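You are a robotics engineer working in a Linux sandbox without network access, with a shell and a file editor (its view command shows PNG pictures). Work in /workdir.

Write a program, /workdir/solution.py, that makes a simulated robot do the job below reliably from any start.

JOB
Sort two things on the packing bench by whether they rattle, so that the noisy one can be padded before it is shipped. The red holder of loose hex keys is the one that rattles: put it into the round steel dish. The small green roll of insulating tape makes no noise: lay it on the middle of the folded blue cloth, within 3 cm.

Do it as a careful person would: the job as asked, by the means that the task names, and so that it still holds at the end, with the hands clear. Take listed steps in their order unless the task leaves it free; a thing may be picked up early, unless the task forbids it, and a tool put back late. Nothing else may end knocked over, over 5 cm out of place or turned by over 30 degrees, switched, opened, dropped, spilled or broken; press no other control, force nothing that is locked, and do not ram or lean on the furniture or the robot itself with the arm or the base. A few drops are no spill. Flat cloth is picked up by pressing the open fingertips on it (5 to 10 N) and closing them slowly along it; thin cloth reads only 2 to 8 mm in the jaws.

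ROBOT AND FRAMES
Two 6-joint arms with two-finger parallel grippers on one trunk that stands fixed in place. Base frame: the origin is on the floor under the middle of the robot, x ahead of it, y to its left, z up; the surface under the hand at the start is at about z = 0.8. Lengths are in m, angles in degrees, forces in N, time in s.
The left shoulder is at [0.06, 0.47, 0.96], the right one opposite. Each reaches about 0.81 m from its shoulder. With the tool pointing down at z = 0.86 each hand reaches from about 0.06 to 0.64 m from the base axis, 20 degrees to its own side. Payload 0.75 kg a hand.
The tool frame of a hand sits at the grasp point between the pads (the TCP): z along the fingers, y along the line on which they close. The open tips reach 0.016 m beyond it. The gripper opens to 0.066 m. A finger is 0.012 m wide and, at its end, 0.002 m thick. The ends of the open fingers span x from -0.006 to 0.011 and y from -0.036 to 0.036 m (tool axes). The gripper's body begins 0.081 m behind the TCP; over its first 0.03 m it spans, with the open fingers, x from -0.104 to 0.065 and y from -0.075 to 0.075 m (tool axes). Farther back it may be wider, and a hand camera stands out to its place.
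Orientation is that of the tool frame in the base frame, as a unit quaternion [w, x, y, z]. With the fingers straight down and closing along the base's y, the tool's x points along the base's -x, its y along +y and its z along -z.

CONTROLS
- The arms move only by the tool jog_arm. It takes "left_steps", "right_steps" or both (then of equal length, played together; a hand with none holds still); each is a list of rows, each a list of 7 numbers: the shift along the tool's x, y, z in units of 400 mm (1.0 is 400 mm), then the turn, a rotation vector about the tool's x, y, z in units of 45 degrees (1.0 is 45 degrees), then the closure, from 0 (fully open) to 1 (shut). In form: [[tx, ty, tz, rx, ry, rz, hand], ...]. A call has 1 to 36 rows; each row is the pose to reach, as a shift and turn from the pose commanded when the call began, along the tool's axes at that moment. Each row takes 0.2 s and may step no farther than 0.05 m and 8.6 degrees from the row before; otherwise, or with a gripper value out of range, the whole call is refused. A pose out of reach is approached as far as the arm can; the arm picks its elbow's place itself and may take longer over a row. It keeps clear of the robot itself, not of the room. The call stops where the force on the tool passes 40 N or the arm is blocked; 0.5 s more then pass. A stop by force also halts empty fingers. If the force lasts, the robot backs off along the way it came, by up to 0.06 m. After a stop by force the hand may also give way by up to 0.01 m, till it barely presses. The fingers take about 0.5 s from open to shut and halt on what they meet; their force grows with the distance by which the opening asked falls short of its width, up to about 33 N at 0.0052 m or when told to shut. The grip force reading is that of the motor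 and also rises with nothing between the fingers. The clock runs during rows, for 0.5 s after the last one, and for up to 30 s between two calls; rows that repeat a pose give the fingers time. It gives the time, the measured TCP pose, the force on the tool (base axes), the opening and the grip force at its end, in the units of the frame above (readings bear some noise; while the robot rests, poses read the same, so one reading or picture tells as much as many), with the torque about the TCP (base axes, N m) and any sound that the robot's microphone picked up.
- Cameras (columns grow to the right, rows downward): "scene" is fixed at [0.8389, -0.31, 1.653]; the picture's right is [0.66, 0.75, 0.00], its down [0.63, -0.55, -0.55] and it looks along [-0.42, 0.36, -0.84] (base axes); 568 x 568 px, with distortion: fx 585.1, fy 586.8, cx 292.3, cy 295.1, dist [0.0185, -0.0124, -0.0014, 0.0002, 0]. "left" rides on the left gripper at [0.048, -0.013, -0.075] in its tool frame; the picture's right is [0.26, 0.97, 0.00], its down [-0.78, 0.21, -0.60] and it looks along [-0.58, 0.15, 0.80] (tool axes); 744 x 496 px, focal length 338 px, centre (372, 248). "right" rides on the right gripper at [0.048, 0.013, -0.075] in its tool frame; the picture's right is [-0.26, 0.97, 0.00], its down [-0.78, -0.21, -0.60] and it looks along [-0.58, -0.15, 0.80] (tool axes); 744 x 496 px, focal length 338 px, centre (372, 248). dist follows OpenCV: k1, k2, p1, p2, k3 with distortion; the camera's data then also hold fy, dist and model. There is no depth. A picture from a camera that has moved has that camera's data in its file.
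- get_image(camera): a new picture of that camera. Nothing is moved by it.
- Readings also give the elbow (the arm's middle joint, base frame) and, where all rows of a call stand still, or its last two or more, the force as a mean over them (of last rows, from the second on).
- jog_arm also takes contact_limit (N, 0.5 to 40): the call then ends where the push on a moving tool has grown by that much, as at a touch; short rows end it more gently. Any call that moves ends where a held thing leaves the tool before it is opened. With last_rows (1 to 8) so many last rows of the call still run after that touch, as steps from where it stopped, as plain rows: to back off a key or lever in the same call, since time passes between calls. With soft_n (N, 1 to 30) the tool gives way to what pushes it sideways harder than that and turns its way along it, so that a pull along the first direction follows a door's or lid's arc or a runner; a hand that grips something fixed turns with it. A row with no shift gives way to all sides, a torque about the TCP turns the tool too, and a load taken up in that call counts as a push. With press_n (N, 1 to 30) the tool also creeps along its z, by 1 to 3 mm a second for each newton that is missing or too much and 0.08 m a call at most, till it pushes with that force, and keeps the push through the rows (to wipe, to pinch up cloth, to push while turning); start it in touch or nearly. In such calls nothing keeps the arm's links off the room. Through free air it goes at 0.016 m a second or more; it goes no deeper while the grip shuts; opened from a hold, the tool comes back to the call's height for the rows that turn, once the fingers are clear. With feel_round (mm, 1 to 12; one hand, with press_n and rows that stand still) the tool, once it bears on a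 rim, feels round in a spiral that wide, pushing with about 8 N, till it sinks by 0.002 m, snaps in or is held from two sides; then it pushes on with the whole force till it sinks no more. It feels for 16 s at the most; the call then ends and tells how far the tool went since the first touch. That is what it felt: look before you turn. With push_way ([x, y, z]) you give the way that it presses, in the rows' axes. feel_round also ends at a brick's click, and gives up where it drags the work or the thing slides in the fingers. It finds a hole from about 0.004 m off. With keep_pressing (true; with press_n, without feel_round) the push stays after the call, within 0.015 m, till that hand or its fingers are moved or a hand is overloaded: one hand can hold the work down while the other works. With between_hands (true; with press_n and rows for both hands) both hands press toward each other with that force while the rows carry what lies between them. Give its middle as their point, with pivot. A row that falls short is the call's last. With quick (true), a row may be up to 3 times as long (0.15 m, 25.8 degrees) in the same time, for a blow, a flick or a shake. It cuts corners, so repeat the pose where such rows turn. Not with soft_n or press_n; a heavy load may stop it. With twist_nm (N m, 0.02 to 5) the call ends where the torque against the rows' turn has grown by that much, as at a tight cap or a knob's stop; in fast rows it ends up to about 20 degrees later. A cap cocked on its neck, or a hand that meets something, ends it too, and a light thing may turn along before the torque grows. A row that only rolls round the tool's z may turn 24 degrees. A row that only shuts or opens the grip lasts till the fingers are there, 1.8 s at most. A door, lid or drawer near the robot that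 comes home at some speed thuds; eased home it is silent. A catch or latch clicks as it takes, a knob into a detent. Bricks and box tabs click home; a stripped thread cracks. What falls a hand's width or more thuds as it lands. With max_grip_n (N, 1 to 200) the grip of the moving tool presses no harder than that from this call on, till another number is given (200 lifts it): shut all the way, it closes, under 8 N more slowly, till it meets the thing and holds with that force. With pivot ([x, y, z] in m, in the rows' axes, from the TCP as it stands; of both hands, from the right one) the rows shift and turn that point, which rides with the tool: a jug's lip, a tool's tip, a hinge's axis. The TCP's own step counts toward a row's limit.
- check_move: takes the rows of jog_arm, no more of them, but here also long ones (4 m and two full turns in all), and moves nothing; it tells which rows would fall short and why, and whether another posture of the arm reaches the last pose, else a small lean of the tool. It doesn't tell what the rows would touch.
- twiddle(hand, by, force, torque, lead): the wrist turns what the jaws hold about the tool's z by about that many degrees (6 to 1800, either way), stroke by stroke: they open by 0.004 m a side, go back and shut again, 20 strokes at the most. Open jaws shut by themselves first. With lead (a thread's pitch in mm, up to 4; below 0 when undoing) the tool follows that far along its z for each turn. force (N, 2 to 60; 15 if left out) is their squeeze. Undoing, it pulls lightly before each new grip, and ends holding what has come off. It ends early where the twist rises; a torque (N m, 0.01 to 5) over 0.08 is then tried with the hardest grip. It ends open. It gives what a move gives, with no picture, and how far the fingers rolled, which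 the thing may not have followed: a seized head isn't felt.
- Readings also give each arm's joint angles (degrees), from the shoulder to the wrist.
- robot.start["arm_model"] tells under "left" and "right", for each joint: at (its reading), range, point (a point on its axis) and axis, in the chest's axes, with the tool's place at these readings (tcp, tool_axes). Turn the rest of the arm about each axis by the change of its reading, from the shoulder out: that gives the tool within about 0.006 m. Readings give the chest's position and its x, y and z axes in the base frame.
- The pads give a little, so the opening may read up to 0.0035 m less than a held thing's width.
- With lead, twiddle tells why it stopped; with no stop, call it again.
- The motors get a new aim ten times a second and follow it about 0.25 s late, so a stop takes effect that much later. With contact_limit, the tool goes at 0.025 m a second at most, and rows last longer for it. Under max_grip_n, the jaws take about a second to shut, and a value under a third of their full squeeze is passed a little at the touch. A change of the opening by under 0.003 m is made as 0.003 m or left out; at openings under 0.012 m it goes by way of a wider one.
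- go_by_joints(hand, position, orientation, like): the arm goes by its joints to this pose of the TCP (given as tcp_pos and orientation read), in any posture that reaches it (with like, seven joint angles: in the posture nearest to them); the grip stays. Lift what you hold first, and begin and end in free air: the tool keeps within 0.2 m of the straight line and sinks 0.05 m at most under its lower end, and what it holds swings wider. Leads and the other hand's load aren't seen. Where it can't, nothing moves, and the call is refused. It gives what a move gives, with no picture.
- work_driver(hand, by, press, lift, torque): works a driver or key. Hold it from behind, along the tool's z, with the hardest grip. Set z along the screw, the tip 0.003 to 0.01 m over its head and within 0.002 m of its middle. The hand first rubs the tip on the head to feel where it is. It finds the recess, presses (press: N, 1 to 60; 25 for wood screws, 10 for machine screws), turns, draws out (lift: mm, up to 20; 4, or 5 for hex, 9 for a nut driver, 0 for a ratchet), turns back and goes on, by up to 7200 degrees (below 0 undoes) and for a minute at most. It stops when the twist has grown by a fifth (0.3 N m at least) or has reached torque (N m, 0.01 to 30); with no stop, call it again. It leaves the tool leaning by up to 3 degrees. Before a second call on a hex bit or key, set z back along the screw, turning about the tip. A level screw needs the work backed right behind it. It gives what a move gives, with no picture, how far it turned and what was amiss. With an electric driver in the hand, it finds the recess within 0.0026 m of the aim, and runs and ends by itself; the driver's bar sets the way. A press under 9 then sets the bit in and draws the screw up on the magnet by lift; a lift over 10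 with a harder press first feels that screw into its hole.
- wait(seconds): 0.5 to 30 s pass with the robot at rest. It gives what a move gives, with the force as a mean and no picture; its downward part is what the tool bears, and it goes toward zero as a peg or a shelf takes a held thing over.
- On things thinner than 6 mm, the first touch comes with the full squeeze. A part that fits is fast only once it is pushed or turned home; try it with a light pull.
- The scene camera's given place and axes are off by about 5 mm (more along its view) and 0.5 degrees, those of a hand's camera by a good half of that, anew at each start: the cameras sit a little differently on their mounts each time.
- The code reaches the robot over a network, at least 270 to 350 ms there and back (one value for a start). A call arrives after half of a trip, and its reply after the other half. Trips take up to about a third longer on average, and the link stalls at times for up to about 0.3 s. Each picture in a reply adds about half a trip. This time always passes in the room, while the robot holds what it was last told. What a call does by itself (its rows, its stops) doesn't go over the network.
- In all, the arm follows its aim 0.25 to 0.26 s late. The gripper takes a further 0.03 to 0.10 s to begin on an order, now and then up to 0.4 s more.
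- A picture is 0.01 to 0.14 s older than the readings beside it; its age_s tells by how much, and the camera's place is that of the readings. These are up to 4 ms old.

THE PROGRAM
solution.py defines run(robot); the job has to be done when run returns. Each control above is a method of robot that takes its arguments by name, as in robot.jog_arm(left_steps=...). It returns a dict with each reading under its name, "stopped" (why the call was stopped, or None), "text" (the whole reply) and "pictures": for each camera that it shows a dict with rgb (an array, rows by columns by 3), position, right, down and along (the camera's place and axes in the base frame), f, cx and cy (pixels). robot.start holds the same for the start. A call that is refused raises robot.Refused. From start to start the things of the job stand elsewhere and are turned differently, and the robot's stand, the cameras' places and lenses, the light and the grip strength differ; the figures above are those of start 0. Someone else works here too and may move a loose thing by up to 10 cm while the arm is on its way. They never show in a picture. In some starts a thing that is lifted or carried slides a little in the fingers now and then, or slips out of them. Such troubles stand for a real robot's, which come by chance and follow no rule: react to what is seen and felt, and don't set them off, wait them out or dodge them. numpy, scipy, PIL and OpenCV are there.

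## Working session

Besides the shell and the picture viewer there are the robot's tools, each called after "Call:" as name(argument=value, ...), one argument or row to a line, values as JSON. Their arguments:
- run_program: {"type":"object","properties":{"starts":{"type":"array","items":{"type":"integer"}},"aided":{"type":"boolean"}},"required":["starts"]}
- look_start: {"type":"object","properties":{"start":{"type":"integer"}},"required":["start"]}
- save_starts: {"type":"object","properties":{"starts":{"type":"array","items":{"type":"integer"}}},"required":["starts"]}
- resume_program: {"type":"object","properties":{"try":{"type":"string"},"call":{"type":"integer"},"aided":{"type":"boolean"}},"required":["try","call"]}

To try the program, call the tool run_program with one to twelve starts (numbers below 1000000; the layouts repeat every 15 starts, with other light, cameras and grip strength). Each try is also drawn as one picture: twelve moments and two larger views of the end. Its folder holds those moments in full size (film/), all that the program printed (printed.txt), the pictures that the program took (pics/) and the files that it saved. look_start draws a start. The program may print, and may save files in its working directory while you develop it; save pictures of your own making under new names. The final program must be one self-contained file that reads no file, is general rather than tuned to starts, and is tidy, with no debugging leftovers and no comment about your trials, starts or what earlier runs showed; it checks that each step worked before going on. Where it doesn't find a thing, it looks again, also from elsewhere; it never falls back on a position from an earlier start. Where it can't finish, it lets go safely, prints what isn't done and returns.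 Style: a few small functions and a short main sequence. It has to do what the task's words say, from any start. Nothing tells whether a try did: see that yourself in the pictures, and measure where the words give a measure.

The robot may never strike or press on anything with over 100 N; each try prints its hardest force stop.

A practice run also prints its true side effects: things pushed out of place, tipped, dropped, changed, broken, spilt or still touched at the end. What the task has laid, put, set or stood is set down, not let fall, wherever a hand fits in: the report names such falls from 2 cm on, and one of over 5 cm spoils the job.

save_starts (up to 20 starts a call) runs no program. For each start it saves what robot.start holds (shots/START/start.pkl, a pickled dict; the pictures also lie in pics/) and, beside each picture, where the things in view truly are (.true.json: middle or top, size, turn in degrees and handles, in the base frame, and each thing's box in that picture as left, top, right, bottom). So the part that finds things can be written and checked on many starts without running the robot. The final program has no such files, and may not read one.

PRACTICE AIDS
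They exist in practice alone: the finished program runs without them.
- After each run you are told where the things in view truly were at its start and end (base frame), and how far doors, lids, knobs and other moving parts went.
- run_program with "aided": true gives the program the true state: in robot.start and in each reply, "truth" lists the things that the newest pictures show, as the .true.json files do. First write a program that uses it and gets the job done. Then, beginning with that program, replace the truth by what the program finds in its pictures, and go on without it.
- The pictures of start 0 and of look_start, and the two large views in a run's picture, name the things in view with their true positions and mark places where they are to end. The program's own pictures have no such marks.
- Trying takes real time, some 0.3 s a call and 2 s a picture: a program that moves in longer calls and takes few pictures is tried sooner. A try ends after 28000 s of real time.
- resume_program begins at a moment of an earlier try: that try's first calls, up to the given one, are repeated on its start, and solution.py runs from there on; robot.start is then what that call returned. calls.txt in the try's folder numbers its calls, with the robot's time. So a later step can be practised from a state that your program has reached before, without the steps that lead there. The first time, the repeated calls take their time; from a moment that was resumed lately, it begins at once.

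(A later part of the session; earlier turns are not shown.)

```bash
cd /workdir && ls dev && cat dev/build.sh && wc -l dev/*.py && cat dev/vis_try.py
```

```text
act.py
act_old.py
bak17
blind.py
build.sh
camerr.py
chroma.py
dbg.py
exp.py
fgeo.py
fgeo2.py
inject.py
job.py
lay.py
mont.py
ov.py
plate.py
replay.py
stats.py
t_cases.py
t_clear.py
t_dish.py
t_dish2.py
t_dishhand.py
t_dishrep.py
t_dishscore.py
t_est.py
t_goal.py
t_goals.py
t_lean.py
t_mount.py
t_placed.py
t_placed2.py
t_pose.py
t_scene.py
tips.py
vis.py
vis_old.py
vis_try.py
#!/bin/sh
cd /workdir; cat dev/vis.py dev/act.py dev/job.py dev/dbg.py > solution.py; python -m py_compile solution.py
   196 dev/act.py
   135 dev/act_old.py
     8 dev/blind.py
    21 dev/camerr.py
    19 dev/chroma.py
    67 dev/dbg.py
    24 dev/exp.py
    21 dev/fgeo.py
    49 dev/fgeo2.py
    22 dev/inject.py
   286 dev/job.py
    14 dev/lay.py
    10 dev/mont.py
    31 dev/ov.py
    14 dev/plate.py
    20 dev/replay.py
    28 dev/stats.py
    21 dev/t_cases.py
    42 dev/t_clear.py
    12 dev/t_dish.py
    17 dev/t_dish2.py
    26 dev/t_dishhand.py
     9 dev/t_dishrep.py
    16 dev/t_dishscore.py
    37 dev/t_est.py
    15 dev/t_goal.py
    28 dev/t_goals.py
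    11 dev/t_lean.py
     8 dev/t_mount.py
    28 dev/t_placed.py
    15 dev/t_placed2.py
    16 dev/t_pose.py
    17 dev/t_scene.py
    19 dev/tips.py
   290 dev/vis.py
   214 dev/vis_old.py
   299 dev/vis_try.py
  2105 total
"""Put the red hex key holder into the steel dish, then the green tape on the blue cloth."""
from collections import namedtuple
from itertools import product

import cv2
import numpy as np
from scipy.ndimage import gaussian_filter, map_coordinates
from scipy.optimize import least_squares, minimize
from scipy.spatial.transform import Rotation

BENCH = 0.80                                      # height of the bench top
AREA = np.array([[0.14, -0.50], [0.86, 0.50]])    # corners of the part of the bench that is searched
UP = np.array([0.0, 0.0, 1.0])


# ---------------------------------------------------------------- geometry

def turn(axes, degrees):
    return Rotation.from_euler(axes, degrees, degrees=True).as_matrix()


def ring(radius, z=0.0, count=72):
    angle = np.linspace(0, 2 * np.pi, count, endpoint=False)
    return np.c_[radius * np.cos(angle), radius * np.sin(angle), np.full(count, z)]


def grid(*axes):
    return np.stack(np.meshgrid(*axes), -1).reshape(-1, len(axes))


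def box(length, width, height):
    return grid([-length / 2, length / 2], [-width / 2, width / 2], [0, height])


def apart(a, b):
    """Horizontal distance between two points."""
    return float(np.hypot(a[0] - b[0], a[1] - b[1]))


def inside_area(point):
    return bool(np.all(point[:2] > AREA[0]) and np.all(point[:2] < AREA[1]))


# ---------------------------------------------------------------- the things

# colour: hue, hue spread and least saturation; shape: points round the thing, its foot at the origin
Thing = namedtuple('Thing', 'name colour shape')
HOLDER = Thing('hex key holder', (0, 9, 62), box(0.104, 0.034, 0.028))
TAPE = Thing('tape roll', (63, 20, 62), np.r_[ring(0.031), ring(0.031, 0.019)])
CLOTH = Thing('blue cloth', (110, 7, 105), box(0.156, 0.156, 0.012))
DISH = Thing('steel dish', None, ring(0.0735, 0.043))
HOLDER_ON_ITS_SIDE = box(0.104, 0.027, 0.035)
YELLOW_KEY = (20, 9, 90)

# shape: that of the thing as it lies; foot: middle of its underside; slope: its roll and pitch;
# lean: that of the camera, as fitted; miss: mean misfit of the outline; seen: share of the outline in view
Sighting = namedtuple('Sighting', 'shape foot yaw slope lean miss seen')
LEVEL = np.zeros(2)


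# ---------------------------------------------------------------- seeing

class Picture:
    """A picture with its camera. A hand camera's lean about `pivot` is uncertain, and is fitted."""

    def __init__(self, data, pivot=None):
        self.lens = np.array([[data['f'], 0, data['cx'] - 0.5],
                              [0, data.get('fy', data['f']), data['cy'] - 0.5], [0, 0, 1]])
        self.rgb = data['rgb']
        if 'dist' in data:
            self.rgb = cv2.undistort(self.rgb, self.lens, np.array(data['dist'], float))
        self.eye = np.array(data['position'], float)
        self.axes = np.array([data['right'], data['down'], data['along']], float)
        self.pivot = self.eye if pivot is None else pivot
        self.height_doubt, self.lean_doubt = (0.0002, 0.01) if pivot is None else (0.008, 3.0)
        self.hsv = cv2.cvtColor(cv2.GaussianBlur(self.rgb, (3, 3), 0), cv2.COLOR_RGB2HSV).astype(int)
        self.clear = np.zeros(self.rgb.shape[:2], np.uint8)     # 0 at the border and on the fingers
        self.clear[3:-3, 3:-3] = 1

    def project(self, points, lean=(0, 0)):
        points = (points - self.pivot) @ turn('xy', lean) + self.pivot
        local = (points - self.eye) @ self.axes.T @ self.lens.T
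        return local[..., :2] / np.maximum(local[..., 2:], 1e-3)

    def cast(self, pixels, z, lean=(0, 0)):
        """Where the rays through these pixels meet the height z."""
        leaning = turn('xy', lean).T
        eye = (self.eye - self.pivot) @ leaning + self.pivot
        rays = np.c_[pixels, np.ones(len(pixels))] @ np.linalg.inv(self.lens).T @ self.axes @ leaning
        return eye + rays * (z - eye[2]) / np.minimum(rays[:, 2:], -1e-3)

    def pixel_size(self, point):
        return max((point - self.eye) @ self.axes[2], 0.03) / self.lens[0, 0]

    def mask(self, hue, spread, saturation):
        h, s, v = np.moveaxis(self.hsv, 2, 0)
        return ((abs((h - hue + 90) % 180 - 90) <= spread) & (s > saturation) & (s * v > 4500)).astype(np.uint8)

    def hide(self, points):
        """Take what lies behind these points out of the clear part of the picture."""
        hull = cv2.convexHull(self.project(points).astype(np.int32))
        cv2.fillConvexPoly(self.clear, hull, 0)
        cv2.polylines(self.clear, [hull], True, 0, 9)

    def bare(self):
        """Mask of what is grey and light like the bench, and so hides nothing."""
        s, v = self.hsv[..., 1], self.hsv[..., 2]
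        return ((s < 70) & (v > 0.42 * np.percentile(v, 75))).astype(np.uint8) & self.clear

    def tone(self, mix):
        """A mix of the logarithms of red, green and blue."""
        return np.log(cv2.GaussianBlur(self.rgb.astype(np.float32), (0, 0), 1.2) + 5) @ np.float32(mix)

    def cardboard(self):
        """Mask of what is warmer in tone than the bench."""
        warm = cv2.GaussianBlur(self.tone((1, 0, -1)), (0, 0), 1.2)
        return warm > np.percentile(warm[self.bare() > 0], 35) + 0.15


def sample(image, pixels, order=0):
    return map_coordinates(image, [pixels[..., 1], pixels[..., 0]], order=order)


def shows_keys(picture, outline):
    within = np.zeros_like(picture.clear)
    cv2.fillConvexPoly(within, cv2.convexHull(outline.astype(np.int32)), 1)
    return (within & picture.mask(*YELLOW_KEY)).sum() > 0.004 * within.sum()


def patches(picture, thing, height):
    """Outlines of the largest patches of the thing's colour, each with the pieces that lie next to it."""
    contours, _ = cv2.findContours(picture.mask(*thing.colour), cv2.RETR_EXTERNAL, cv2.CHAIN_APPROX_SIMPLE)
    radius = np.linalg.norm(thing.shape[:, :2], axis=1).max()
    pieces = []
    for contour in sorted(contours, key=cv2.contourArea)[-60:]:
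        pixels, area = contour[:, 0].astype(float), cv2.contourArea(contour)
        middle = picture.cast(pixels.mean(0)[None], height + thing.shape[:, 2].mean())[0]
        scale = picture.pixel_size(middle)
        thin = min(cv2.minAreaRect(contour)[1]) * scale < 0.009
        if thing is not HOLDER and (thin or not sample(picture.clear, pixels).any()):
            continue        # a coloured hex key, or a gleam on a finger
        if area > 6 and 1e-5 < area * scale ** 2 < 6 * radius ** 2 and inside_area(middle):
            pieces.append((area * scale ** 2, middle, pixels))
    pieces.sort(key=lambda piece: -piece[0])
    for area, middle, _ in pieces[:4]:
        if area > 0.04 * radius ** 2:
            yield np.vstack([pixels for _, m, pixels in pieces if apart(m, middle) < 1.3 * radius])


def fit_outline(picture, outline, shape, foot, yaw, slope=None):
    """Fit a shape to an outline; without a slope it lies level. Where the outline is hidden, it may reach beyond."""
    ways = ring(1.0, count=48)[:, :2]
    extents = outline @ ways.T
    free = picture.bare() | picture.mask(*CLOTH.colour) & picture.clear
    shown = sample(free, outline[extents.argmax(0)] + 4 * ways) > 0
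    level = slope is None
    start = np.r_[foot, yaw, (0, 0) if level else slope]
    doubt = np.array([0.05, 0.05, picture.height_doubt, 60, picture.lean_doubt, picture.lean_doubt])
    if not level:
        doubt[2:] = 0.01, 5, 4, 12

    def corners(x):
        if level:
            return picture.project(shape @ turn('z', x[3]).T + x[:3], x[4:])
        return picture.project(shape @ turn('ZXY', x[3:]).T + x[:3])

    def misfit(x, open_ways):
        beyond = (corners(x) @ ways.T).max(0) - extents.max(0) - 0.5
        return np.r_[np.where(open_ways, beyond, np.minimum(beyond, 0)) / grain, 2 * (x - start) / doubt]

    x, open_ways = start, shown
    grain = max(1.0, 0.012 * np.ptp(shape[:, 1]) / picture.pixel_size(foot))
    for _ in range(2):
        x = least_squares(misfit, x, args=(open_ways,), loss='soft_l1', x_scale=doubt, max_nfev=40).x
        pixels = corners(x)
        open_ways = shown & (sample(picture.clear, pixels[(pixels @ ways.T).argmax(0)]) > 0)
    miss = abs(misfit(x, open_ways)[:len(ways)]).sum() / max(open_ways.sum(), 1) * grain * picture.pixel_size(x[:3])
    oddness = np.sum(((x - start) / doubt)[[2, 4, 5]] ** 2)         # of the height and lean that the fit needs
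    slope, lean = (LEVEL, x[4:]) if level else (x[4:], LEVEL)
    return Sighting(shape, x[:3], x[3], slope, lean, miss + 2e-5 * oddness, open_ways.mean())


def best(sightings, thing):
    size = np.ptp(thing.shape, axis=0)
    sightings = [s for s in sightings if s.miss < 0.08 * size[0] and s.seen > 0.2]
    return min(sightings, key=lambda s: (s.miss + 0.02 * size[1]) / s.seen, default=None)


def find_loose(picture, thing, height=BENCH, shape=None, slope=None):
    """The holder or the tape, lying at this height. `shape` tells how it lies, where that is known."""
    outlines = list(patches(picture, thing, height))
    shapes, quarters = [thing.shape if shape is None else shape], [0]
    if thing is HOLDER:
        outlines = [outline for outline in outlines if shows_keys(picture, outline)] or outlines
        shapes, quarters = shapes + [HOLDER_ON_ITS_SIDE] * (shape is None), [0, 90]
    sightings = []
    for outline, shape, quarter in product(outlines, shapes, quarters):
        flat = picture.cast(outline, height + shape[:, 2].mean())
        middle, _, yaw = cv2.minAreaRect(flat[:, :2].astype(np.float32))
        sightings.append(fit_outline(picture, outline, shape, np.r_[middle, height], yaw + quarter, slope))
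    return best(sightings, thing)


def find_near(picture, thing, shape, foot, yaw, slope):
    """The holder or the tape, held or leaning, near where it should be."""
    return best([fit_outline(picture, outline, shape, foot, yaw, slope)
                 for outline in patches(picture, thing, foot[2])], thing)


def fit_square(picture, outline, foot, yaw):
    """Fit the cloth's square to the parts of an outline that border on the bare bench."""
    hull = cv2.convexHull(outline.astype(np.float32))[:, 0]
    sides = np.roll(hull, -1, 0) - hull
    lengths = np.linalg.norm(sides, axis=1)
    which, part = np.divmod(np.interp(np.linspace(0, lengths.sum(), 120, endpoint=False),
                                      np.r_[0, lengths.cumsum()], np.arange(len(hull) + 1)), 1)
    which = which.astype(int)
    pixels = hull[which] + part[:, None] * sides[which]
    outward = (sides[:, ::-1] * [1, -1] / lengths[:, None])[which]
    bench, cloth = picture.bare() & ~picture.cardboard(), picture.mask(*CLOTH.colour)
    shown = (sample(bench, pixels + 4 * outward) & sample(cloth, pixels - 4 * outward)) > 0
    half, _, thickness = CLOTH.shape[-1]
    swell = 1 / (1 - thickness / (picture.eye[2] - BENCH))
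    start = np.r_[foot[:2], yaw, 0, 0]
    doubt = np.array([0.02, 0.02, 30, picture.lean_doubt / 2, picture.lean_doubt / 2])

    def misfit(x):
        flat, eye = (((points - np.r_[x[:2], 0]) @ turn('z', x[2]))[..., :2]
                     for points in (picture.cast(pixels, BENCH, x[3:]), picture.eye))
        beyond = np.minimum(abs(flat), abs(eye + (flat - eye) / swell)).max(1) - half
        return np.r_[np.where(shown, beyond, np.maximum(beyond, 0)) / 0.006, (x - start) / doubt]

    x = least_squares(misfit, start, loss='soft_l1', x_scale=doubt, max_nfev=40).x
    steps = np.linalg.norm(np.diff(picture.cast(np.r_[pixels, pixels[:1]], BENCH), axis=0), axis=1)
    miss = 0.006 * abs(misfit(x)[:len(pixels)]).sum() / max(shown.sum(), 1)
    return Sighting(CLOTH.shape, np.r_[x[:2], BENCH], x[2], LEVEL, x[3:], miss, steps[shown].sum() / (8 * half))


def find_cloth(picture, expected=None):
    sightings = []
    for outline in patches(picture, CLOTH, BENCH):
        middle, _, yaw = cv2.minAreaRect(picture.cast(outline, BENCH)[:, :2].astype(np.float32))
        guesses = [(expected.foot, expected.yaw)] if expected else [(middle, yaw), (middle, yaw + 45)]
        sightings += [fit_square(picture, outline, *guess) for guess in guesses]
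    return best(sightings, CLOTH)


def edge_ways(image):
    """The way of the edges in an image: complex numbers of twice the slope's angle, of size 1 on a clear edge."""
    down, right = np.gradient(image)
    slope = (right + 1j * down) ** 2
    return gaussian_filter(slope, 1.5) / (gaussian_filter(abs(slope), 1.5) + 0.015 ** 2)


def find_dish(picture, expected=None):
    """The dish's rim: a round edge of its size, within which the picture is less green than the bench."""
    green, bright = cv2.GaussianBlur(picture.tone((-0.5, 1, -0.5)), (0, 0), 1.2), picture.tone((0, 1, 0))
    grey = (picture.hsv[..., 1] < 75) & (picture.clear > 0)
    bench = grey & (abs(green - np.percentile(green[picture.bare() > 0], 65)) < 0.035) & ~picture.cardboard()
    steel = grey | (picture.mask(0, 12, 0) & picture.clear > 0)      # the steel may mirror the red holder
    steel, bench, edges = steel.astype(np.float32), bench.astype(np.float32), edge_ways(bright)
    spokes, (radius, _, height) = ring(1.0), DISH.shape[0]

    def likeness(middle, gap, lean=(0, 0), order=1):
        outer, inner = (picture.project(middle + (radius + way) * spokes, lean) for way in (gap, -gap))
        tint, light = (sample(image, outer, order) - sample(image, inner, order) for image in (green, bright))
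        tangent = np.angle((np.roll(outer, 1, -2) - np.roll(outer, -1, -2)) @ [1, 1j])
        edge = -(sample(edges, (outer + inner) / 2, order) * np.exp(-2j * tangent)).real
        shown = sample(bench, outer, order) * sample(steel, inner, order)
        return shown * (np.clip(tint / 0.03, -1, 1) + np.clip(abs(light) / 0.2, 0, 1) + edge - 0.5), shown

    area = AREA if expected is None else expected.foot[:2] + [[-0.12], [0.12]]
    middles = grid(*(np.arange(low, high, 0.006) for low, high in area.T), [BENCH + height])
    scores = likeness(middles[:, None], 0.006, order=0)[0].mean(1)
    x = np.r_[middles[scores.argmax()], 0, 0]
    start, doubt = x, np.array([0.02, 0.02, picture.height_doubt, picture.lean_doubt, picture.lean_doubt])
    for gap in (0.006, 0.003):
        x = climb(lambda x: likeness(x[:3], gap, x[3:])[0].mean() - 0.015 * np.sum(((x - start) / doubt) ** 2),
                  x, np.minimum(doubt / 2, [gap, gap, gap, 2, 2]))
    score, shown = likeness(x[:3], 0.003, x[3:])
    DBG[:] = [score.mean(), shown.mean(), score.sum()/max(1,shown.sum()), (score > 1).mean(), *x]
    least, clearness = (0.3, 1.5) if expected else (0.75, 1.2)
    if score.mean() < least or score.sum() < clearness * shown.sum():
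        return None
    return Sighting(DISH.shape, x[:3] - height * UP, 0.0, LEVEL, x[3:], 0.0, shown.mean())


def climb(score, start, steps):
    simplex = np.vstack([np.zeros(len(start)), np.eye(len(start))])
    options = dict(initial_simplex=simplex, xatol=0.03, fatol=1.0, maxfev=400)
    return start + steps * minimize(lambda x: -score(start + steps * x), simplex[0], method='Nelder-Mead', options=options).x


def find(picture, thing, expected=None):
    if thing is DISH:
        return find_dish(picture, expected)
    return find_cloth(picture, expected) if thing is CLOTH else find_loose(picture, thing)

DBG=[]
```

```bash
cd /workdir && cat dev/act.py
```

```text
# ---------------------------------------------------------------- the hands

PAD = np.array([0.003, 0.0, 0.006])     # middle of the fingertips' pads, in tool axes
WRIST = 0.206                           # from the pads back to the wrist
HEEL = np.array([0.065, 0.0, -0.087])   # from the pads to the corner of the gripper that dips when it tilts
ARM = 0.606                             # upper arm and forearm together; they are about equally long
OPEN = 0.066
TILTS = np.arange(0, 46, 3.0)
DOWN = np.diag([-1.0, 1.0, -1.0])
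# Outline of a fingertip as the hand's camera sees it, in tool axes, with y counted from the pad's face.
FINGERTIP = np.array([[0.0155, 0.019, -0.02], [0.0096, -0.0004, 0.0153],
                      [-0.0003, -0.0007, 0.0146], [-0.0132, 0.0029, -0.02]])
FINGER = np.r_[FINGERTIP, [[0.02, 0.04, -0.035], [-0.03, 0.003, -0.06], [-0.03, 0.06, -0.06], [0.012, 0.06, -0.05]]]


def attitude(heading, tilt, roll=0.0):
    """Tool axes for fingers that point down, raised by `tilt` toward the compass direction `heading`."""
    return turn('ZYX', [heading, -tilt, roll]) @ DOWN


class Hand:
    """One arm with its gripper and camera. Its points are those of the pads, in the base frame."""

    def __init__(self, robot, readings, side):
        self.robot, self.readings, self.side = robot, readings, side
        self.sign = 1 if side == 'left' else -1
        self.shoulder = np.array([0.06, 0.47 * self.sign, 0.96])
        self.opening = OPEN
        self.shape = None       # of the held thing
        self.load = None        # the same points in tool axes, from the pads
        self.mount = np.zeros(3)
        self.mount = self.mount_error(self.picture(robot.start['pictures'][side]))

    @property
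    def axes(self):
        w, x, y, z = self.readings[self.side + '_orientation']
        return Rotation.from_quat([x, y, z, w]).as_matrix()

    @property
    def tcp(self):
        return np.array(self.readings[self.side + '_tcp_pos'])

    @property
    def point(self):
        return self.tcp + self.axes @ PAD

    @property
    def angles(self):
        return Rotation.from_matrix(self.axes @ DOWN).as_euler('ZYX', degrees=True) * [1, -1, 1]

    @property
    def width(self):
        return self.readings[self.side + '_gripper_width']

    def outward(self, point):
        return np.degrees(np.arctan2(point[1] - self.shoulder[1], point[0] - self.shoulder[0]))

    def strain(self, point, angles):
        """0 for an easy pose; 1 with the arm stretched, the wrist straight or the heel low over bench or stand."""
        axes = attitude(*angles)
        wrist, heel = point - WRIST * axes[:, 2], point + axes @ HEEL
        span = np.linalg.norm(wrist - self.shoulder)
        droop = np.degrees(np.arccos(min(span / ARM, 1)) - np.arcsin((wrist - self.shoulder)[2] / span))
        under, aside, _ = axes[:, 2] @ attitude(self.outward(wrist), 90 - droop)
        crook = max(under, abs(aside) + min(under, 0))
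        low = max(0.845 - heel[2], min(0.23 - heel[0], 0.875 - heel[2]))
        return max(0, (span - 0.555) / 0.04, (0.35 - crook) / 0.2, low / 0.025)

    def easiest(self, foot, grip, tilt_cost, headings=None, rolls=(0,)):
        """The best angles for holding a thing at `foot` and lifting it from there; None if it is out of reach."""
        if headings is None:
            headings = self.outward(foot) + np.array([0, -15, 15, -30, 30, -45, 45])
        choices = []
        for angles in grid(headings, TILTS, rolls):
            point = foot + turn('z', angles[0]) @ grip
            strain = max(self.strain(point + lift * UP, angles) for lift in (0, 0.08))
            if strain < 1:
                turning = ((angles[0] - headings[0]) / 30) ** 2 + (angles[2] / 4) ** 2
                choices.append((10 * strain ** 2 + tilt_cost(angles[1]) + turning, angles))
        return min(choices, key=lambda choice: choice[0], default=(0, None))[1]

    def take(self, seen):
        """Note how the thing that was seen like this sits in the hand."""
        self.shape = seen.shape
        self.load = (seen.shape @ turn('ZXY', [seen.yaw, *seen.slope]).T + seen.foot - self.point) @ self.axes

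    def holding_at(self, spot, angles):
        """Where the pads are when the held thing's middle is over the spot and its underside at that height."""
        load = self.load @ attitude(*angles).T
        return spot - np.r_[load.mean(0)[:2], load[:, 2].min()]

    def fingers(self, shape):
        """The points `shape` of both fingers."""
        return [self.tcp + ((shape + [0, self.width / 2, 0]) * [1, side, 1]) @ self.axes.T for side in (1, -1)]

    def picture(self, data):
        picture = Picture(data, self.point)
        picture.eye += self.axes @ self.mount
        for finger in self.fingers(FINGER):
            picture.hide(finger)
        return picture

    def look(self):
        return self.picture(self.robot.get_image(camera=self.side)['pictures'][self.side])

    def mount_error(self, picture):
        """How far the camera sits off its given place, from where its picture shows the fingertips."""
        light = np.log(cv2.GaussianBlur(picture.hsv[..., 2].astype(np.float32), (0, 0), 1.0) + 5)
        points, normals = [], []
        for finger in self.fingers(FINGERTIP):
            pixels = picture.project(finger)
            for a, b, share in ((1, 0, 0.5), (1, 2, 0.9), (2, 3, 0.5)):
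                normal = (pixels[b] - pixels[a])[::-1] * [1, -1]
                normal *= np.sign(normal @ (pixels[a] - pixels.mean(0))) / np.linalg.norm(normal)
                points += [finger[a] + part * (finger[b] - finger[a]) for part in np.linspace(0.1, share, 10)]
                normals += [normal] * 10
        points, normals = np.array(points), np.array(normals)

        def contrast(shift, gap):
            pixels = picture.project(points - shift @ self.axes.T)
            outside, inside = (sample(light, pixels + way * normals, 1) for way in (gap, -gap))
            return np.clip(outside - inside, -0.3, 0.9).mean(-1)

        shifts = grid(*[np.arange(-0.009, 0.0091, 0.001)] * 3)
        best = shifts[contrast(shifts[:, None], 3.0).argmax()]
        return climb(lambda shift: contrast(shift, 1.5), best, np.full(3, 0.0007))

    def jog(self, rows, **options):
        try:
            reply = self.robot.jog_arm(**{self.side + '_steps': np.array(rows, float).tolist()}, **options)
        except self.robot.Refused:
            return False
        self.readings.update(reply)
        return not reply['stopped']

    def move(self, point, angles=None, **options):
        """Ease along a straight line; without angles the hand keeps its attitude. False if it was stopped."""
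        start, start_angles, tcp, axes = self.point, self.angles, self.tcp, self.axes
        swing = np.zeros(3) if angles is None else angles - start_angles
        count = int(min(max(np.sqrt(np.linalg.norm(point - start) / 0.001), np.linalg.norm(swing) / 5) + 1, 35))
        times = np.r_[np.arange(1, count + 1) / count, 1]
        rows = []
        for part in times ** 2 * (3 - 2 * times):
            turned = attitude(*(start_angles + part * swing))
            shift = axes.T @ (start + part * (point - start) - turned @ PAD - tcp)
            spin = Rotation.from_matrix(axes.T @ turned).as_rotvec(degrees=True)
            rows.append([*shift / 0.4, *spin / 45, 1 - self.opening / OPEN])
        return self.jog(rows, **options)

    def settle(self, point, angles=None, within=0.004, or_higher=False):
        """Move, and make up for what the joints' friction has held back. False if it didn't get there."""
        def aim():
            return np.r_[point[:2], max(point[2], self.point[2])] if or_higher else point

        for _ in range(4):
            if not self.move(aim(), angles):
                return False
            if np.linalg.norm(aim() - self.point) < within:
                break
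        return np.linalg.norm(aim() - self.point) < within + 0.01

    def sink(self, point, slant=UP):
        """Go down a line to a point in ever shorter steps. At a touch, take the push off again and stay."""
        free_push, held_back = 16.0, 0.0
        for _ in range(30):
            height = self.point[2]
            depth = height - point[2]
            step = min(depth, np.clip(depth / 2.5, 0.004, 0.012))
            if depth < 0.0015 or not self.move(point + slant * (depth - step)):
                return
            short, push = step - (height - self.point[2]), self.readings[self.side + '_ft_force'][2]
            free_push, held_back = (max(push, 6.0), 0.0) if short < 0.3 * step else (free_push, held_back + short)
            if push > free_push + (4 if held_back < 0.008 else 1.5):
                self.move(self.point + min(held_back, 0.008) * UP)
                return

    def set_jaws(self, opening):
        openings = np.r_[np.linspace(self.width, opening, 4)[1:], opening, opening].clip(0, OPEN)
        self.opening = openings[-1]
        self.jog([[0] * 6 + [1 - value / OPEN] for value in openings])

    def rise(self, height):
        """Go straight up to this height at least. False if it didn't get there."""
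        for _ in range(5):
            if self.point[2] > height - 0.008:
                return True
            self.move(np.r_[self.point[:2], height])
        return False

    def park(self):
        spot = np.array([0.29, 0.40 * self.sign, BENCH + 0.24])
        if np.linalg.norm(spot - self.point) > 0.04:
            self.rise(BENCH + 0.10)
            self.settle(spot, [self.outward(spot), 0, 0], within=0.04)
```

```bash
cd /workdir && cat dev/job.py; cat dev/dbg.py
```

```text
# ---------------------------------------------------------------- the job

# grip: from the thing's foot to the pads, along and across the heading; jaws: opening to take it;
# widths: range of openings that mean it is held; floor: height of the goal's top over the bench
Job = namedtuple('Job', 'thing goal side grip jaws widths floor')
JOBS = (Job(HOLDER, DISH, 'left', np.array([-0.015, 0, 0.016]), 0.060, (0.022, 0.039), 0.014),
        Job(TAPE, CLOTH, 'right', np.array([0, 0.023, 0.014]), 0.037, (0.008, 0.021), 0.020))
CARRY = BENCH + 0.08        # height of a carried thing's underside: clear of the dish, also if the arm sags
ATTEMPTS = 8


def scene_picture(robot):
    return Picture(robot.get_image(camera='scene')['pictures']['scene'])


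def look_at(hand, spot):
    """The hand's picture of a spot on the bench, from where the open fingers don't hide it."""
    angles = [hand.outward(spot), 20, 0]
    if hand.opening < OPEN:
        hand.set_jaws(OPEN)
    hand.settle(np.r_[spot[:2], BENCH] - attitude(*angles) @ [-0.057, 0, 0.233], angles, within=0.03)
    return hand.look()


def views(robot, hand):
    """Pictures of the bench: from the scene camera, then from the hand all over its reach."""
    yield scene_picture(robot)
    for reach, bearing in ((0.42, 52), (0.62, 52), (0.62, 26), (0.42, 26)):
        yield look_at(hand, hand.shoulder + turn('z', -hand.sign * bearing) @ [reach, 0, 0])


def is_plain(goal, share=0.7):
    """Whether the goal fits well, with this share of its outline in view."""
    return bool(goal) and goal.seen > share and goal.miss < 0.005


def covers(goal, point):
    top = (goal.shape @ turn('z', goal.yaw).T + goal.foot)[:, :2].astype(np.float32)
    return cv2.pointPolygonTest(cv2.convexHull(top), tuple(point[:2]), False) > 0


def find_thing(picture, job, goal, like=None):
    """The job's thing, on its goal, on the bench or leaning. `like` is a sighting that tells how it lies."""
    if like and any(like.slope):
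        return find_near(picture, job.thing, like.shape, like.foot, like.yaw, like.slope)
    shape = like.shape if like else None
    seen = goal and find_loose(picture, job.thing, BENCH + job.floor, shape)
    if not (seen and covers(goal, seen.foot)):
        seen = find_loose(picture, job.thing, BENCH, shape)
    if job.thing is HOLDER and not like and (not seen or seen.miss > 1.7 * picture.pixel_size(seen.foot)):
        leaning = find_loose(picture, HOLDER, BENCH + 0.03, slope=(0, 0))
        if leaning and abs(leaning.slope[1]) > 13 and leaning.miss < 0.6 * (seen.miss if seen else 0.003):
            return leaning
    return seen


def is_placed(picture, job, seen, goal):
    """Whether the tape is near the cloth's middle, or a large red patch wholly within the dish's rim."""
    if job.goal is CLOTH:
        foot = seen and picture.cast(picture.project(seen.foot[None], seen.lean), BENCH + job.floor, goal.lean)
        return bool(seen) and apart(foot[0], goal.foot) < 0.02
    for outline in patches(picture, HOLDER, BENCH + job.floor):
        flat = (picture.cast(outline, goal.foot[2] + DISH.shape[0, 2], goal.lean) - goal.foot)[:, :2]
        if np.linalg.norm(flat, axis=1).max() < 0.081 and cv2.contourArea(cv2.convexHull(np.float32(flat))) > 0.0012:
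            return True
    return False


def examine(picture, job):
    """Whether a picture shows the thing on its goal, and its sightings of both."""
    goal = find(picture, job.goal)
    seen = find_thing(picture, job, goal)
    return bool(goal) and is_placed(picture, job, seen, goal), seen, goal


def survey(robot, hand, job):
    """Look until thing and goal are found. A goal that leaves doubt is looked at from close by."""
    done, seen, goal = False, None, None
    for picture in views(robot, hand):
        if goal:
            seen = find_thing(picture, job, goal)
        else:
            done, new, goal = examine(picture, job)
            seen = new or seen
            if goal and not (is_plain(goal) and (done or (seen and not covers(goal, seen.foot)))):
                done, new, closer = examine(look_at(hand, goal.foot), job)
                seen, goal = new or seen, closer or (goal if is_plain(goal) else None)
        if done or (seen and goal):
            break
    return done, seen, goal


def along(yaw, heading):
    """The one of the two directions of the line `yaw` that is nearer to the heading."""
    return heading + (yaw - heading + 90) % 180 - 90


def choose_grip(hand, job, seen, goal):
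    """Angles for taking the thing. They tilt as far as the goal will need, so that it is set down level."""
    at_goal = hand.easiest(goal.foot + job.floor * UP, job.grip, lambda tilt: (tilt / 25) ** 2)
    needed = 0 if at_goal is None else at_goal[1]
    headings, rolls = None, [0]
    if job.thing is HOLDER:
        headings, rolls = [along(seen.yaw, hand.outward(seen.foot))], [0, -6, 6, -12, 12]
    return hand.easiest(seen.foot, job.grip, lambda tilt: (tilt / 25) ** 2 + (max(needed - tilt, 0) / 6) ** 2,
                        headings, rolls)


def approach(job, seen, angles):
    """The point where the pads take the thing, and the way back from there along the fingers per unit of height."""
    fingers = attitude(*angles)[:, 2]
    return seen.foot + turn('z', angles[0]) @ job.grip + 0.0003 * abs(angles[2]) * UP, fingers / fingers[2]


def line_up(hand, job, seen, goal):
    """Bring the jaws close over the thing by the hand's camera. Gives its last sighting, or None if it is lost."""
    shift = np.inf
    for _ in range(10):
        if shift > 0.03:
            hand.rise(BENCH + 0.10)
            angles, near = choose_grip(hand, job, seen, goal), False
            if angles is None:
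                return None
        near = near or shift < 0.015
        point, slant = approach(job, seen, angles)
        standoff = 0.06 * slant if near else attitude(*angles) @ [0.02, 0, -0.11]
        if not hand.settle(point + standoff, angles, within=0.012):
            return None
        if near:
            hand.sink(point + 0.035 * slant, slant)
        last, seen = seen, find_thing(hand.look(), job, goal, seen if near else None)
        if seen is None:
            return None
        shift = apart(seen.foot, last.foot)
        skew = along(seen.yaw, angles[0]) - angles[0] if job.thing is HOLDER else 0
        angles[0] += skew
        if near and shift < 0.006 and abs(skew) < 4:
            return seen
    return None


def holds(hand, job):
    return hand.opening == 0 and job.widths[0] < hand.width < job.widths[1]


def pick(hand, job, seen, leeway):
    """Take the thing that the jaws are over, at most `leeway` off its grip, and lift it. False if that fails."""
    point, slant = approach(job, seen, hand.angles)
    hand.sink(point, slant)
    if np.linalg.norm(hand.point - point) > leeway:
        return False
    hand.set_jaws(0)
    if holds(hand, job):
        hand.take(seen._replace(yaw=along(hand.angles[0], seen.yaw)))
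        hand.rise(CARRY + job.grip[2])
    if not holds(hand, job):
        hand.set_jaws(job.jaws)
    return holds(hand, job)


def hemmed_in(seen, dish):
    """Whether the holder lies so close beside the dish that a finger would come down on the rim."""
    fingers = seen.foot + np.array([[0, 0.05, 0], [0, -0.05, 0]]) @ turn('z', seen.yaw).T
    return apart(seen.foot, dish.foot) > 0.08 > min(apart(finger, dish.foot) for finger in fingers)


def draw_clear(hand, seen, dish):
    """Draw the holder away from the dish, with the shut fingertips on its top."""
    top, away = seen.foot + np.ptp(seen.shape[:, 2]) * UP, (seen.foot - dish.foot) * [1, 1, 0]
    hand.rise(top[2] + 0.04)
    hand.set_jaws(0)
    if hand.settle(top + 0.04 * UP):
        hand.sink(top)
        hand.move(hand.point + 0.05 * away / np.linalg.norm(away), press_n=5)


def check_load(hand, job, picture):
    """See how the held thing sits in the fingers, in case it has slid."""
    foot = hand.point + hand.axes @ hand.load.mean(0) - hand.shape.mean(0)
    held = find_near(picture, job.thing, hand.shape, foot, hand.angles[0], (0, 0))
    if held and np.linalg.norm(held.foot - foot) < 0.04:
        hand.take(held)


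def carry(hand, job, spot, angles, back=0.0):
    """Carry the held thing over a spot, or `back` short of it. False if it is lost or the hand is stopped."""
    point = hand.holding_at(np.r_[spot[:2], CARRY], angles) - turn('z', angles[0]) @ [back, 0, 0]
    return (holds(hand, job) and hand.rise(point[2])
            and hand.settle(point, angles, 0.006 + back / 10, or_higher=True) and holds(hand, job))


def set_down(hand, job, spot):
    """Lower the held thing onto a spot, and let go unless it has met something on the way."""
    point = hand.holding_at(spot, hand.angles)
    hand.sink(point - 0.004 * UP)
    rests = holds(hand, job) and hand.point[2] < point[2] + 0.015
    if rests:
        hand.set_jaws(hand.width + 0.016)
    hand.rise(CARRY + job.grip[2])
    return rests


def look_for_goal(robot, hand, job, expected, offset, short):
    """Where the goal is seen with the thing in hand. The scene camera, off by `offset`, backs the hand's up."""
    picture = hand.look()
    if short:
        check_load(hand, job, picture)
    picture.hide(hand.point + hand.load @ hand.axes.T)
    close = find(picture, job.goal, expected)
    afar = (short or not close) and find(scene_picture(robot), job.goal)
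    return ([close.foot] if close else []) + ([afar.foot + offset] if is_plain(afar, 0.35) else [])


def place(robot, hand, job, goal, offset, tilt):
    """Look at the goal from short of it and from over it, and set the thing down where the looks agree."""
    feet = [goal.foot + offset]
    for attempt in range(5):
        spot = np.mean(feet, 0)
        angles = hand.easiest(spot + job.floor * UP, job.grip, lambda other: ((other - tilt) / 5) ** 2)
        for back in (0.09, 0):
            if angles is None or not carry(hand, job, np.mean(feet, 0), angles, back):
                break
            new = look_for_goal(robot, hand, job, goal._replace(foot=spot), offset, short=back > 0)
            if new and min(apart(foot, spot) for foot in new) > 0.035:      # the goal was moved
                feet = new[-1:]
                break
            feet += [foot for foot in new if apart(foot, spot) < 0.035]
        else:
            if (new or attempt > 0) and set_down(hand, job, np.mean(feet, 0) + job.floor * UP):
                return True
    return False


def put_back(hand, job, spot, angles):
    """Let go of a thing that is still held: where it was taken, or else on whatever is below it."""
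    for _ in range(3):
        if not holds(hand, job) or (carry(hand, job, spot, angles) and set_down(hand, job, spot)):
            return
    hand.sink(hand.holding_at(np.r_[hand.point[:2], BENCH], hand.angles))
    hand.set_jaws(job.jaws)


def deliver(robot, hand, job, seen, taken, goal):
    """Bring the thing, `seen` from afar and `taken` at close sight, to its goal. The hand is empty afterwards."""
    heading, tilt, _ = hand.angles
    pitch = taken.slope[1] * np.cos(np.radians(taken.yaw - heading))
    offset = (taken.foot - seen.foot) * [1, 1, 0]       # the scene camera's error, unless the thing was moved
    if np.linalg.norm(offset) > 0.03 or pitch:
        offset = np.zeros(3)
    placed = place(robot, hand, job, goal, offset, tilt + pitch)
    put_back(hand, job, taken.foot, np.array([heading, tilt, 0]))
    return placed


def park(hands):
    for hand in hands.values():
        hand.park()


def do_job(robot, hands, job):
    """Move the thing until it has been set down and is seen on its goal. False if that doesn't come about."""
    hand, slipped = hands[job.side], False
    for attempt in range(ATTEMPTS + 1):
        park(hands)
        done, seen, goal = survey(robot, hand, job)
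        if (done and not slipped) or not (seen and goal) or attempt == ATTEMPTS:
            return done
        hand.set_jaws(job.jaws)
        close, slipped = line_up(hand, job, seen, goal), False
        if close and job.goal is DISH and hemmed_in(seen, goal):
            draw_clear(hand, close, goal)
        elif close and pick(hand, job, close, leeway=min(0.008 + 0.0025 * attempt, 0.02)):
            slipped = not deliver(robot, hand, job, seen, close, goal)


def run(robot):
    readings = dict(robot.start)
    hands = {side: Hand(robot, readings, side) for side in ('left', 'right')}
    for job in JOBS:
        do_job(robot, hands, job)
    undone = [job for job in JOBS if not do_job(robot, hands, job)]     # both have to hold at the end
    park(hands)
    for job in undone:
        print(f'Not done: the {job.thing.name} is not seen in its place, the {job.goal.name}.')


# ---- development instrumentation
import pickle, traceback, time as _time
np.set_printoptions(suppress=True, linewidth=200)
LOG = []
_OUT = open('trace.txt', 'w')
_print = print
def print(*a):
    _print(*a); _print(*a, file=_OUT)
def tr(*a):
    _print(*a, file=_OUT)
def fmt(s):
    return None if s is None else (np.round(s.foot * 1000).astype(int).tolist(), round(float(s.yaw)), np.round(s.slope, 1).tolist(), np.round(s.lean, 1).tolist(), round(float(s.miss) * 1000, 1), round(float(s.seen), 2), 'SIDE' if s.shape is HOLDER_ON_ITS_SIDE else '')
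_move, _jaws, _run = Hand.move, Hand.set_jaws, run
def move(self, point, angles=None, **k):
    d = np.linalg.norm(point - self.point)
    ok = _move(self, point, angles, **k); r = self.readings
    tr(f"{r['time_s']:.0f} {self.side[0]} d{d*1000:.0f} at", np.round(self.point * 1000).astype(int), 'err', np.round((self.point - point) * 1000).astype(int), np.round(self.angles).astype(int), 'q', np.round(r[self.side + '_joint angles']).astype(int)[[3, 4, 5, 6]], 'F', np.round(r[self.side + '_ft_force']).astype(int), f'w{self.width*1000:.1f}', r['stopped'] or '')
    if r['stopped']: EV.append('SLIP' if 'left the tool' in r['stopped'] else 'STOP:' + r['stopped'][28:60])
    if abs(r[self.side + '_joint angles'][4]) > 140: EV.append('FLIP')
    return ok
def jaws(self, *a, **k):
    _jaws(self, *a, **k); tr('   jaws', np.round(a, 4), self.width, self.readings[self.side + '_gripper_force'], np.round(self.point * 1000), self.readings['stopped'] or '')
Hand.move, Hand.set_jaws = move, jaws
EV = []
def _wrap(name, form, event=None):
    f = globals()[name]
    def g(*a, **k):
        r = f(*a, **k); tr('    ', name, form(r, a))
        if event: EV.append(event(r, a))
        return r
    globals()[name] = g
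_wrap('find_thing', lambda r, a: fmt(r))
_wrap('draw_clear', lambda r, a: r, lambda r, a: 'DRAW')
_wrap('find_near', lambda r, a: (fmt(r), 'exp', np.round(a[3] * 1000)))
_wrap('find', lambda r, a: (a[1].name, fmt(r), [round(float(v), 2) for v in DBG] if a[1] is DISH else ''))
_wrap('is_placed', lambda r, a: r)
_wrap('look_at', lambda r, a: np.round(a[1] * 1000), lambda r, a: 'L')
_wrap('choose_grip', lambda r, a: r, lambda r, a: 'grip' + ('None' if r is None else '%d' % r[1]))
_wrap('survey', lambda r, a: r[0], lambda r, a: 'S+' if r[0] else 'S' if r[1] and r[2] else 'S?')
_wrap('line_up', lambda r, a: fmt(r), lambda r, a: ('lean' if any(r.slope) else 'side' if r.shape is HOLDER_ON_ITS_SIDE else 'lined') if r else 'LOST')
_wrap('pick', lambda r, a: bool(r), lambda r, a: 'picked' if r else 'NOPICK')
_wrap('set_down', lambda r, a: r, lambda r, a: 'down' if r else 'NODOWN')
_wrap('put_back', lambda r, a: r)
_wrap('deliver', lambda r, a: r, lambda r, a: '.' if r else 'UNDELIVERED')
class Spy:
    def __init__(self, robot): self.r = robot; self.start = robot.start; self.last = robot.start; self.n = 0; self.Refused = robot.Refused
    def __getattr__(self, name):
        def call(**k):
            r = getattr(self.r, name)(**k); self.n += 1
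            if name == 'get_image':
                LOG.append((self.n, k['camera'], {a: b for a, b in self.last.items() if a not in ('pictures', 'text')}, {a: b for a, b in r['pictures'][k['camera']].items() if a != 'rgb'}, r.get('truth')))
                tr('  pic', len(LOG) - 1, k['camera'], 'call', self.n, ' '.join(f"{t['name'][:4]}{t['centre']}{t.get('yaw')}" for t in r.get('truth') or [] if t['name'][:4] in ('hex ', 'insu', 'stee', 'fold')))
            elif 'time_s' in r:
                self.last = r
                extra = [l for l in r['text'].split('\n') if not l.startswith(('time_s', 'left', 'right', 'chest', 'stops so'))]
                if extra: tr('   TEXT', extra)
            return r
        return call
def run(robot):
    spy = Spy(robot)
    try:
        _run(spy)
    finally:
        print(' '.join(EV), '| pics', len(LOG), 'calls', spy.n, 't', spy.last['time_s'])
        pickle.dump(LOG, open('log.pkl', 'wb')); pickle.dump(dict(robot.start), open('start.pkl', 'wb')); _OUT.close()
```

```bash
cd /workdir && cat dev/t_dishscore.py dev/t_dishhand.py dev/t_dishrep.py dev/t_scene.py; diff dev/vis.py dev/vis_try.py; nproc
```

```text
import pickle,json,sys,os; sys.path.insert(0,'dev')
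import importlib; V=importlib.import_module(sys.argv[1] if len(sys.argv)>1 else 'vis')
import numpy as np,cv2
from multiprocessing import Pool
def one(i):
    s=pickle.load(open(f'shots/{i}/start.pkl','rb')); p=V.Picture(s['pictures']['scene'])
    T={t['name'][:4]:t for t in json.load(open(f'shots/{i%15}/pics/000_scene.true.json'))['things']}
    c=np.array(T['stee']['centre'])
    f=V.find_dish(p); a=list(V.DBG); e=np.nan if f is None else V.apart(f.foot,c)*1000
    p.hide(np.r_[V.ring(.095,0.8),V.ring(.095,.845)]+[c[0],c[1],0])
    V.find_dish(p); b=list(V.DBG)
    return [i,e,*a[:4],*b[:4]]
if __name__=='__main__':
    R=np.array(Pool(2).map(one,range(180)),float); np.set_printoptions(suppress=True,precision=2,linewidth=200)
    np.save('/tmp/dish.npy',R)
    print(R[np.argsort(R[:,5])][:10]); print(R[np.argsort(-R[:,9]*R[:,7])][:10]);print(R[np.argsort(-R[:,9])][:10]); print(np.nanpercentile(R,[5,50,95,100],axis=0))
import sys,re; sys.path.insert(0,'dev')
from replay import *
from multiprocessing import Pool
def one(run):
    ns,log,pic=load(run,(sys.argv[1],'dev/act.py'))
    lines=open(run+'/trace.txt').read().split('\n'); out=[]
    for k,l in enumerate(lines):
        m=re.match(r'  pic (\d+) (left|scene)',l)
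        if not m or not any("find ('steel" in x for x in lines[k+1:k+3] if not x.startswith('  pic')): continue
        i=int(m[1]); p,h,truth=pic(i)
        T={t['name'][:4]:t for t in truth}
        if 'stee' not in T or 'hex ' not in T: continue
        c=np.array(T['stee']['centre']); t=np.array(T['hex ']['centre']); held=t[2]>0.87; exp=None
        if m[2]=='scene' and not held and i>0 and 'is_placed True' not in ' '.join(lines[k:k+5]): continue
        if m[2]=='scene' and '016_' in run: continue
        if held and h:
            g=ns['find_near'](p,ns['HOLDER'],ns['HOLDER'].shape,t-[0,0,0.014],T['hex ']['yaw'],(0,0))
            if g is None: continue
            p.hide(g.shape@ns['turn']('ZXY',[g.yaw,*g.slope]).T+g.foot)
            exp=ns['Sighting'](None,np.r_[c[:2],0.8],0,0,0,0,0)
        f=ns['find_dish'](p,exp); D=ns['DBG']
        out.append([int(run[5:8]),int(run.split('start')[1]),i,(m[2]=='left')*(1+held),f is not None,np.hypot(*(D[4:6]-c[:2]))*1000,*D[:4]])
    return out
if __name__=='__main__':
    runs=[r for a in sys.argv[2:] for r in sorted(glob.glob(a)) if os.path.exists(r+'/start.pkl')]
    R=np.array(sum(Pool(2).map(one,runs),[]),float); np.save('/tmp/dh.npy',R); print(R.shape)
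import numpy as np
np.set_printoptions(suppress=True,precision=2,linewidth=200)
R=np.load('/tmp/dish.npy')
print('scene: i err | true: score shown clear goodshare | false'); print(R[np.argsort(R[:,2])][:8]); print(R[np.argsort(R[:,4])][:8]); print(R[np.argsort(-R[:,6])][:8]); print(np.nanpercentile(R,[5,50,95,100],axis=0))
H=np.load('/tmp/dh.npy')
for kind,name in ((0,'scene'),(1,'hand free'),(2,'hand held')):
    h=H[H[:,3]==kind]; good=h[:,5]<(30 if kind==0 else 25)
    print(name,len(h),'accepted',h[:,4].sum(),'good',good.sum(),'acc&bad',((h[:,4]>0)&~good).sum(),'rms',np.sqrt((h[good&(h[:,4]>0),5]**2).mean()))
    print(' good, low:'); print(h[good][np.argsort(h[good,6])][:7]);print(h[good][np.argsort(h[good,8])][:5]); print(' bad, high:'); print(h[~good][np.argsort(-h[~good,6])][:7])
import pickle,json,sys,time; sys.path.insert(0,'dev')
from vis import *
N={'hex ':HOLDER,'insu':TAPE,'fold':CLOTH,'stee':DISH}
E={k:[] for k in N}; t0=time.time()
for i in range(int(sys.argv[1]),int(sys.argv[2])):
    s=pickle.load(open(f'shots/{i}/start.pkl','rb')); p=Picture(s['pictures']['scene'])
    T={t['name'][:4]:t for t in json.load(open(f'shots/{i%15}/pics/000_scene.true.json'))['things']}
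    for k,th in N.items():
        f=find(p,th)
        if f is None: print(i,k,'none',DBG if k=='stee' else '',T[k]['centre']); continue
        e=(f.foot[:2]-T[k]['centre'][:2])*1000; per=180 if k=='hex ' else 90
        ye=(f.yaw-T[k]['yaw']+per/2)%per-per/2
        E[k].append([*e,ye,f.miss*1000,f.seen])
        if np.hypot(*e)>25 or f.seen<.6: print(i,k,e.round(0),round(ye),round(f.miss*1000,1),round(f.seen,2))
for k,v in E.items():
    v=np.array(v); print(k,len(v),'med',np.median(v,0).round(1),'sd',v.std(0).round(1),'max',abs(v).max(0).round(1))
print(time.time()-t0)
7c7
< from scipy.ndimage import map_coordinates
---
> from scipy.ndimage import gaussian_filter, map_coordinates
247a248,254
> def edge_ways(image):
>     """The way of the edges in an image: complex numbers of twice the slope's angle, of size 1 on a clear edge."""
>     down, right = np.gradient(image)
>     slope = (right + 1j * down) ** 2
>     return gaussian_filter(slope, 1.5) / (gaussian_filter(abs(slope), 1.5) + 0.015 ** 2)
> 
> 
254c261
<     steel, bench = steel.astype(np.float32), bench.astype(np.float32)
---
>     steel, bench, edges = steel.astype(np.float32), bench.astype(np.float32), edge_ways(bright)
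259a267,268
>         tangent = np.angle((np.roll(outer, 1, -2) - np.roll(outer, -1, -2)) @ [1, 1j])
>         edge = -(sample(edges, (outer + inner) / 2, order) * np.exp(-2j * tangent)).real
261c270
<         return shown * (np.clip(tint / 0.03, -1, 1) + np.clip(abs(light) / 0.2, 0, 1) - 0.4), shown
---
>         return shown * (np.clip(tint / 0.03, -1, 1) + np.clip(abs(light) / 0.2, 0, 1) + edge - 0.5), shown
269c278
<         x = climb(lambda x: likeness(x[:3], gap, x[3:])[0].mean() - 0.01 * np.sum(((x - start) / doubt) ** 2),
---
>         x = climb(lambda x: likeness(x[:3], gap, x[3:])[0].mean() - 0.015 * np.sum(((x - start) / doubt) ** 2),
272,273c281,282
<     DBG[:] = [score.mean().round(2), shown.mean().round(2), (score.sum()/max(1,shown.sum())).round(2)]
<     least, clearness = (0.2, 1.0) if expected else (0.5, 0.65)
---
>     DBG[:] = [score.mean(), shown.mean(), score.sum()/max(1,shown.sum()), (score > 1).mean(), *x]
>     least, clearness = (0.3, 1.5) if expected else (0.75, 1.2)
2
```

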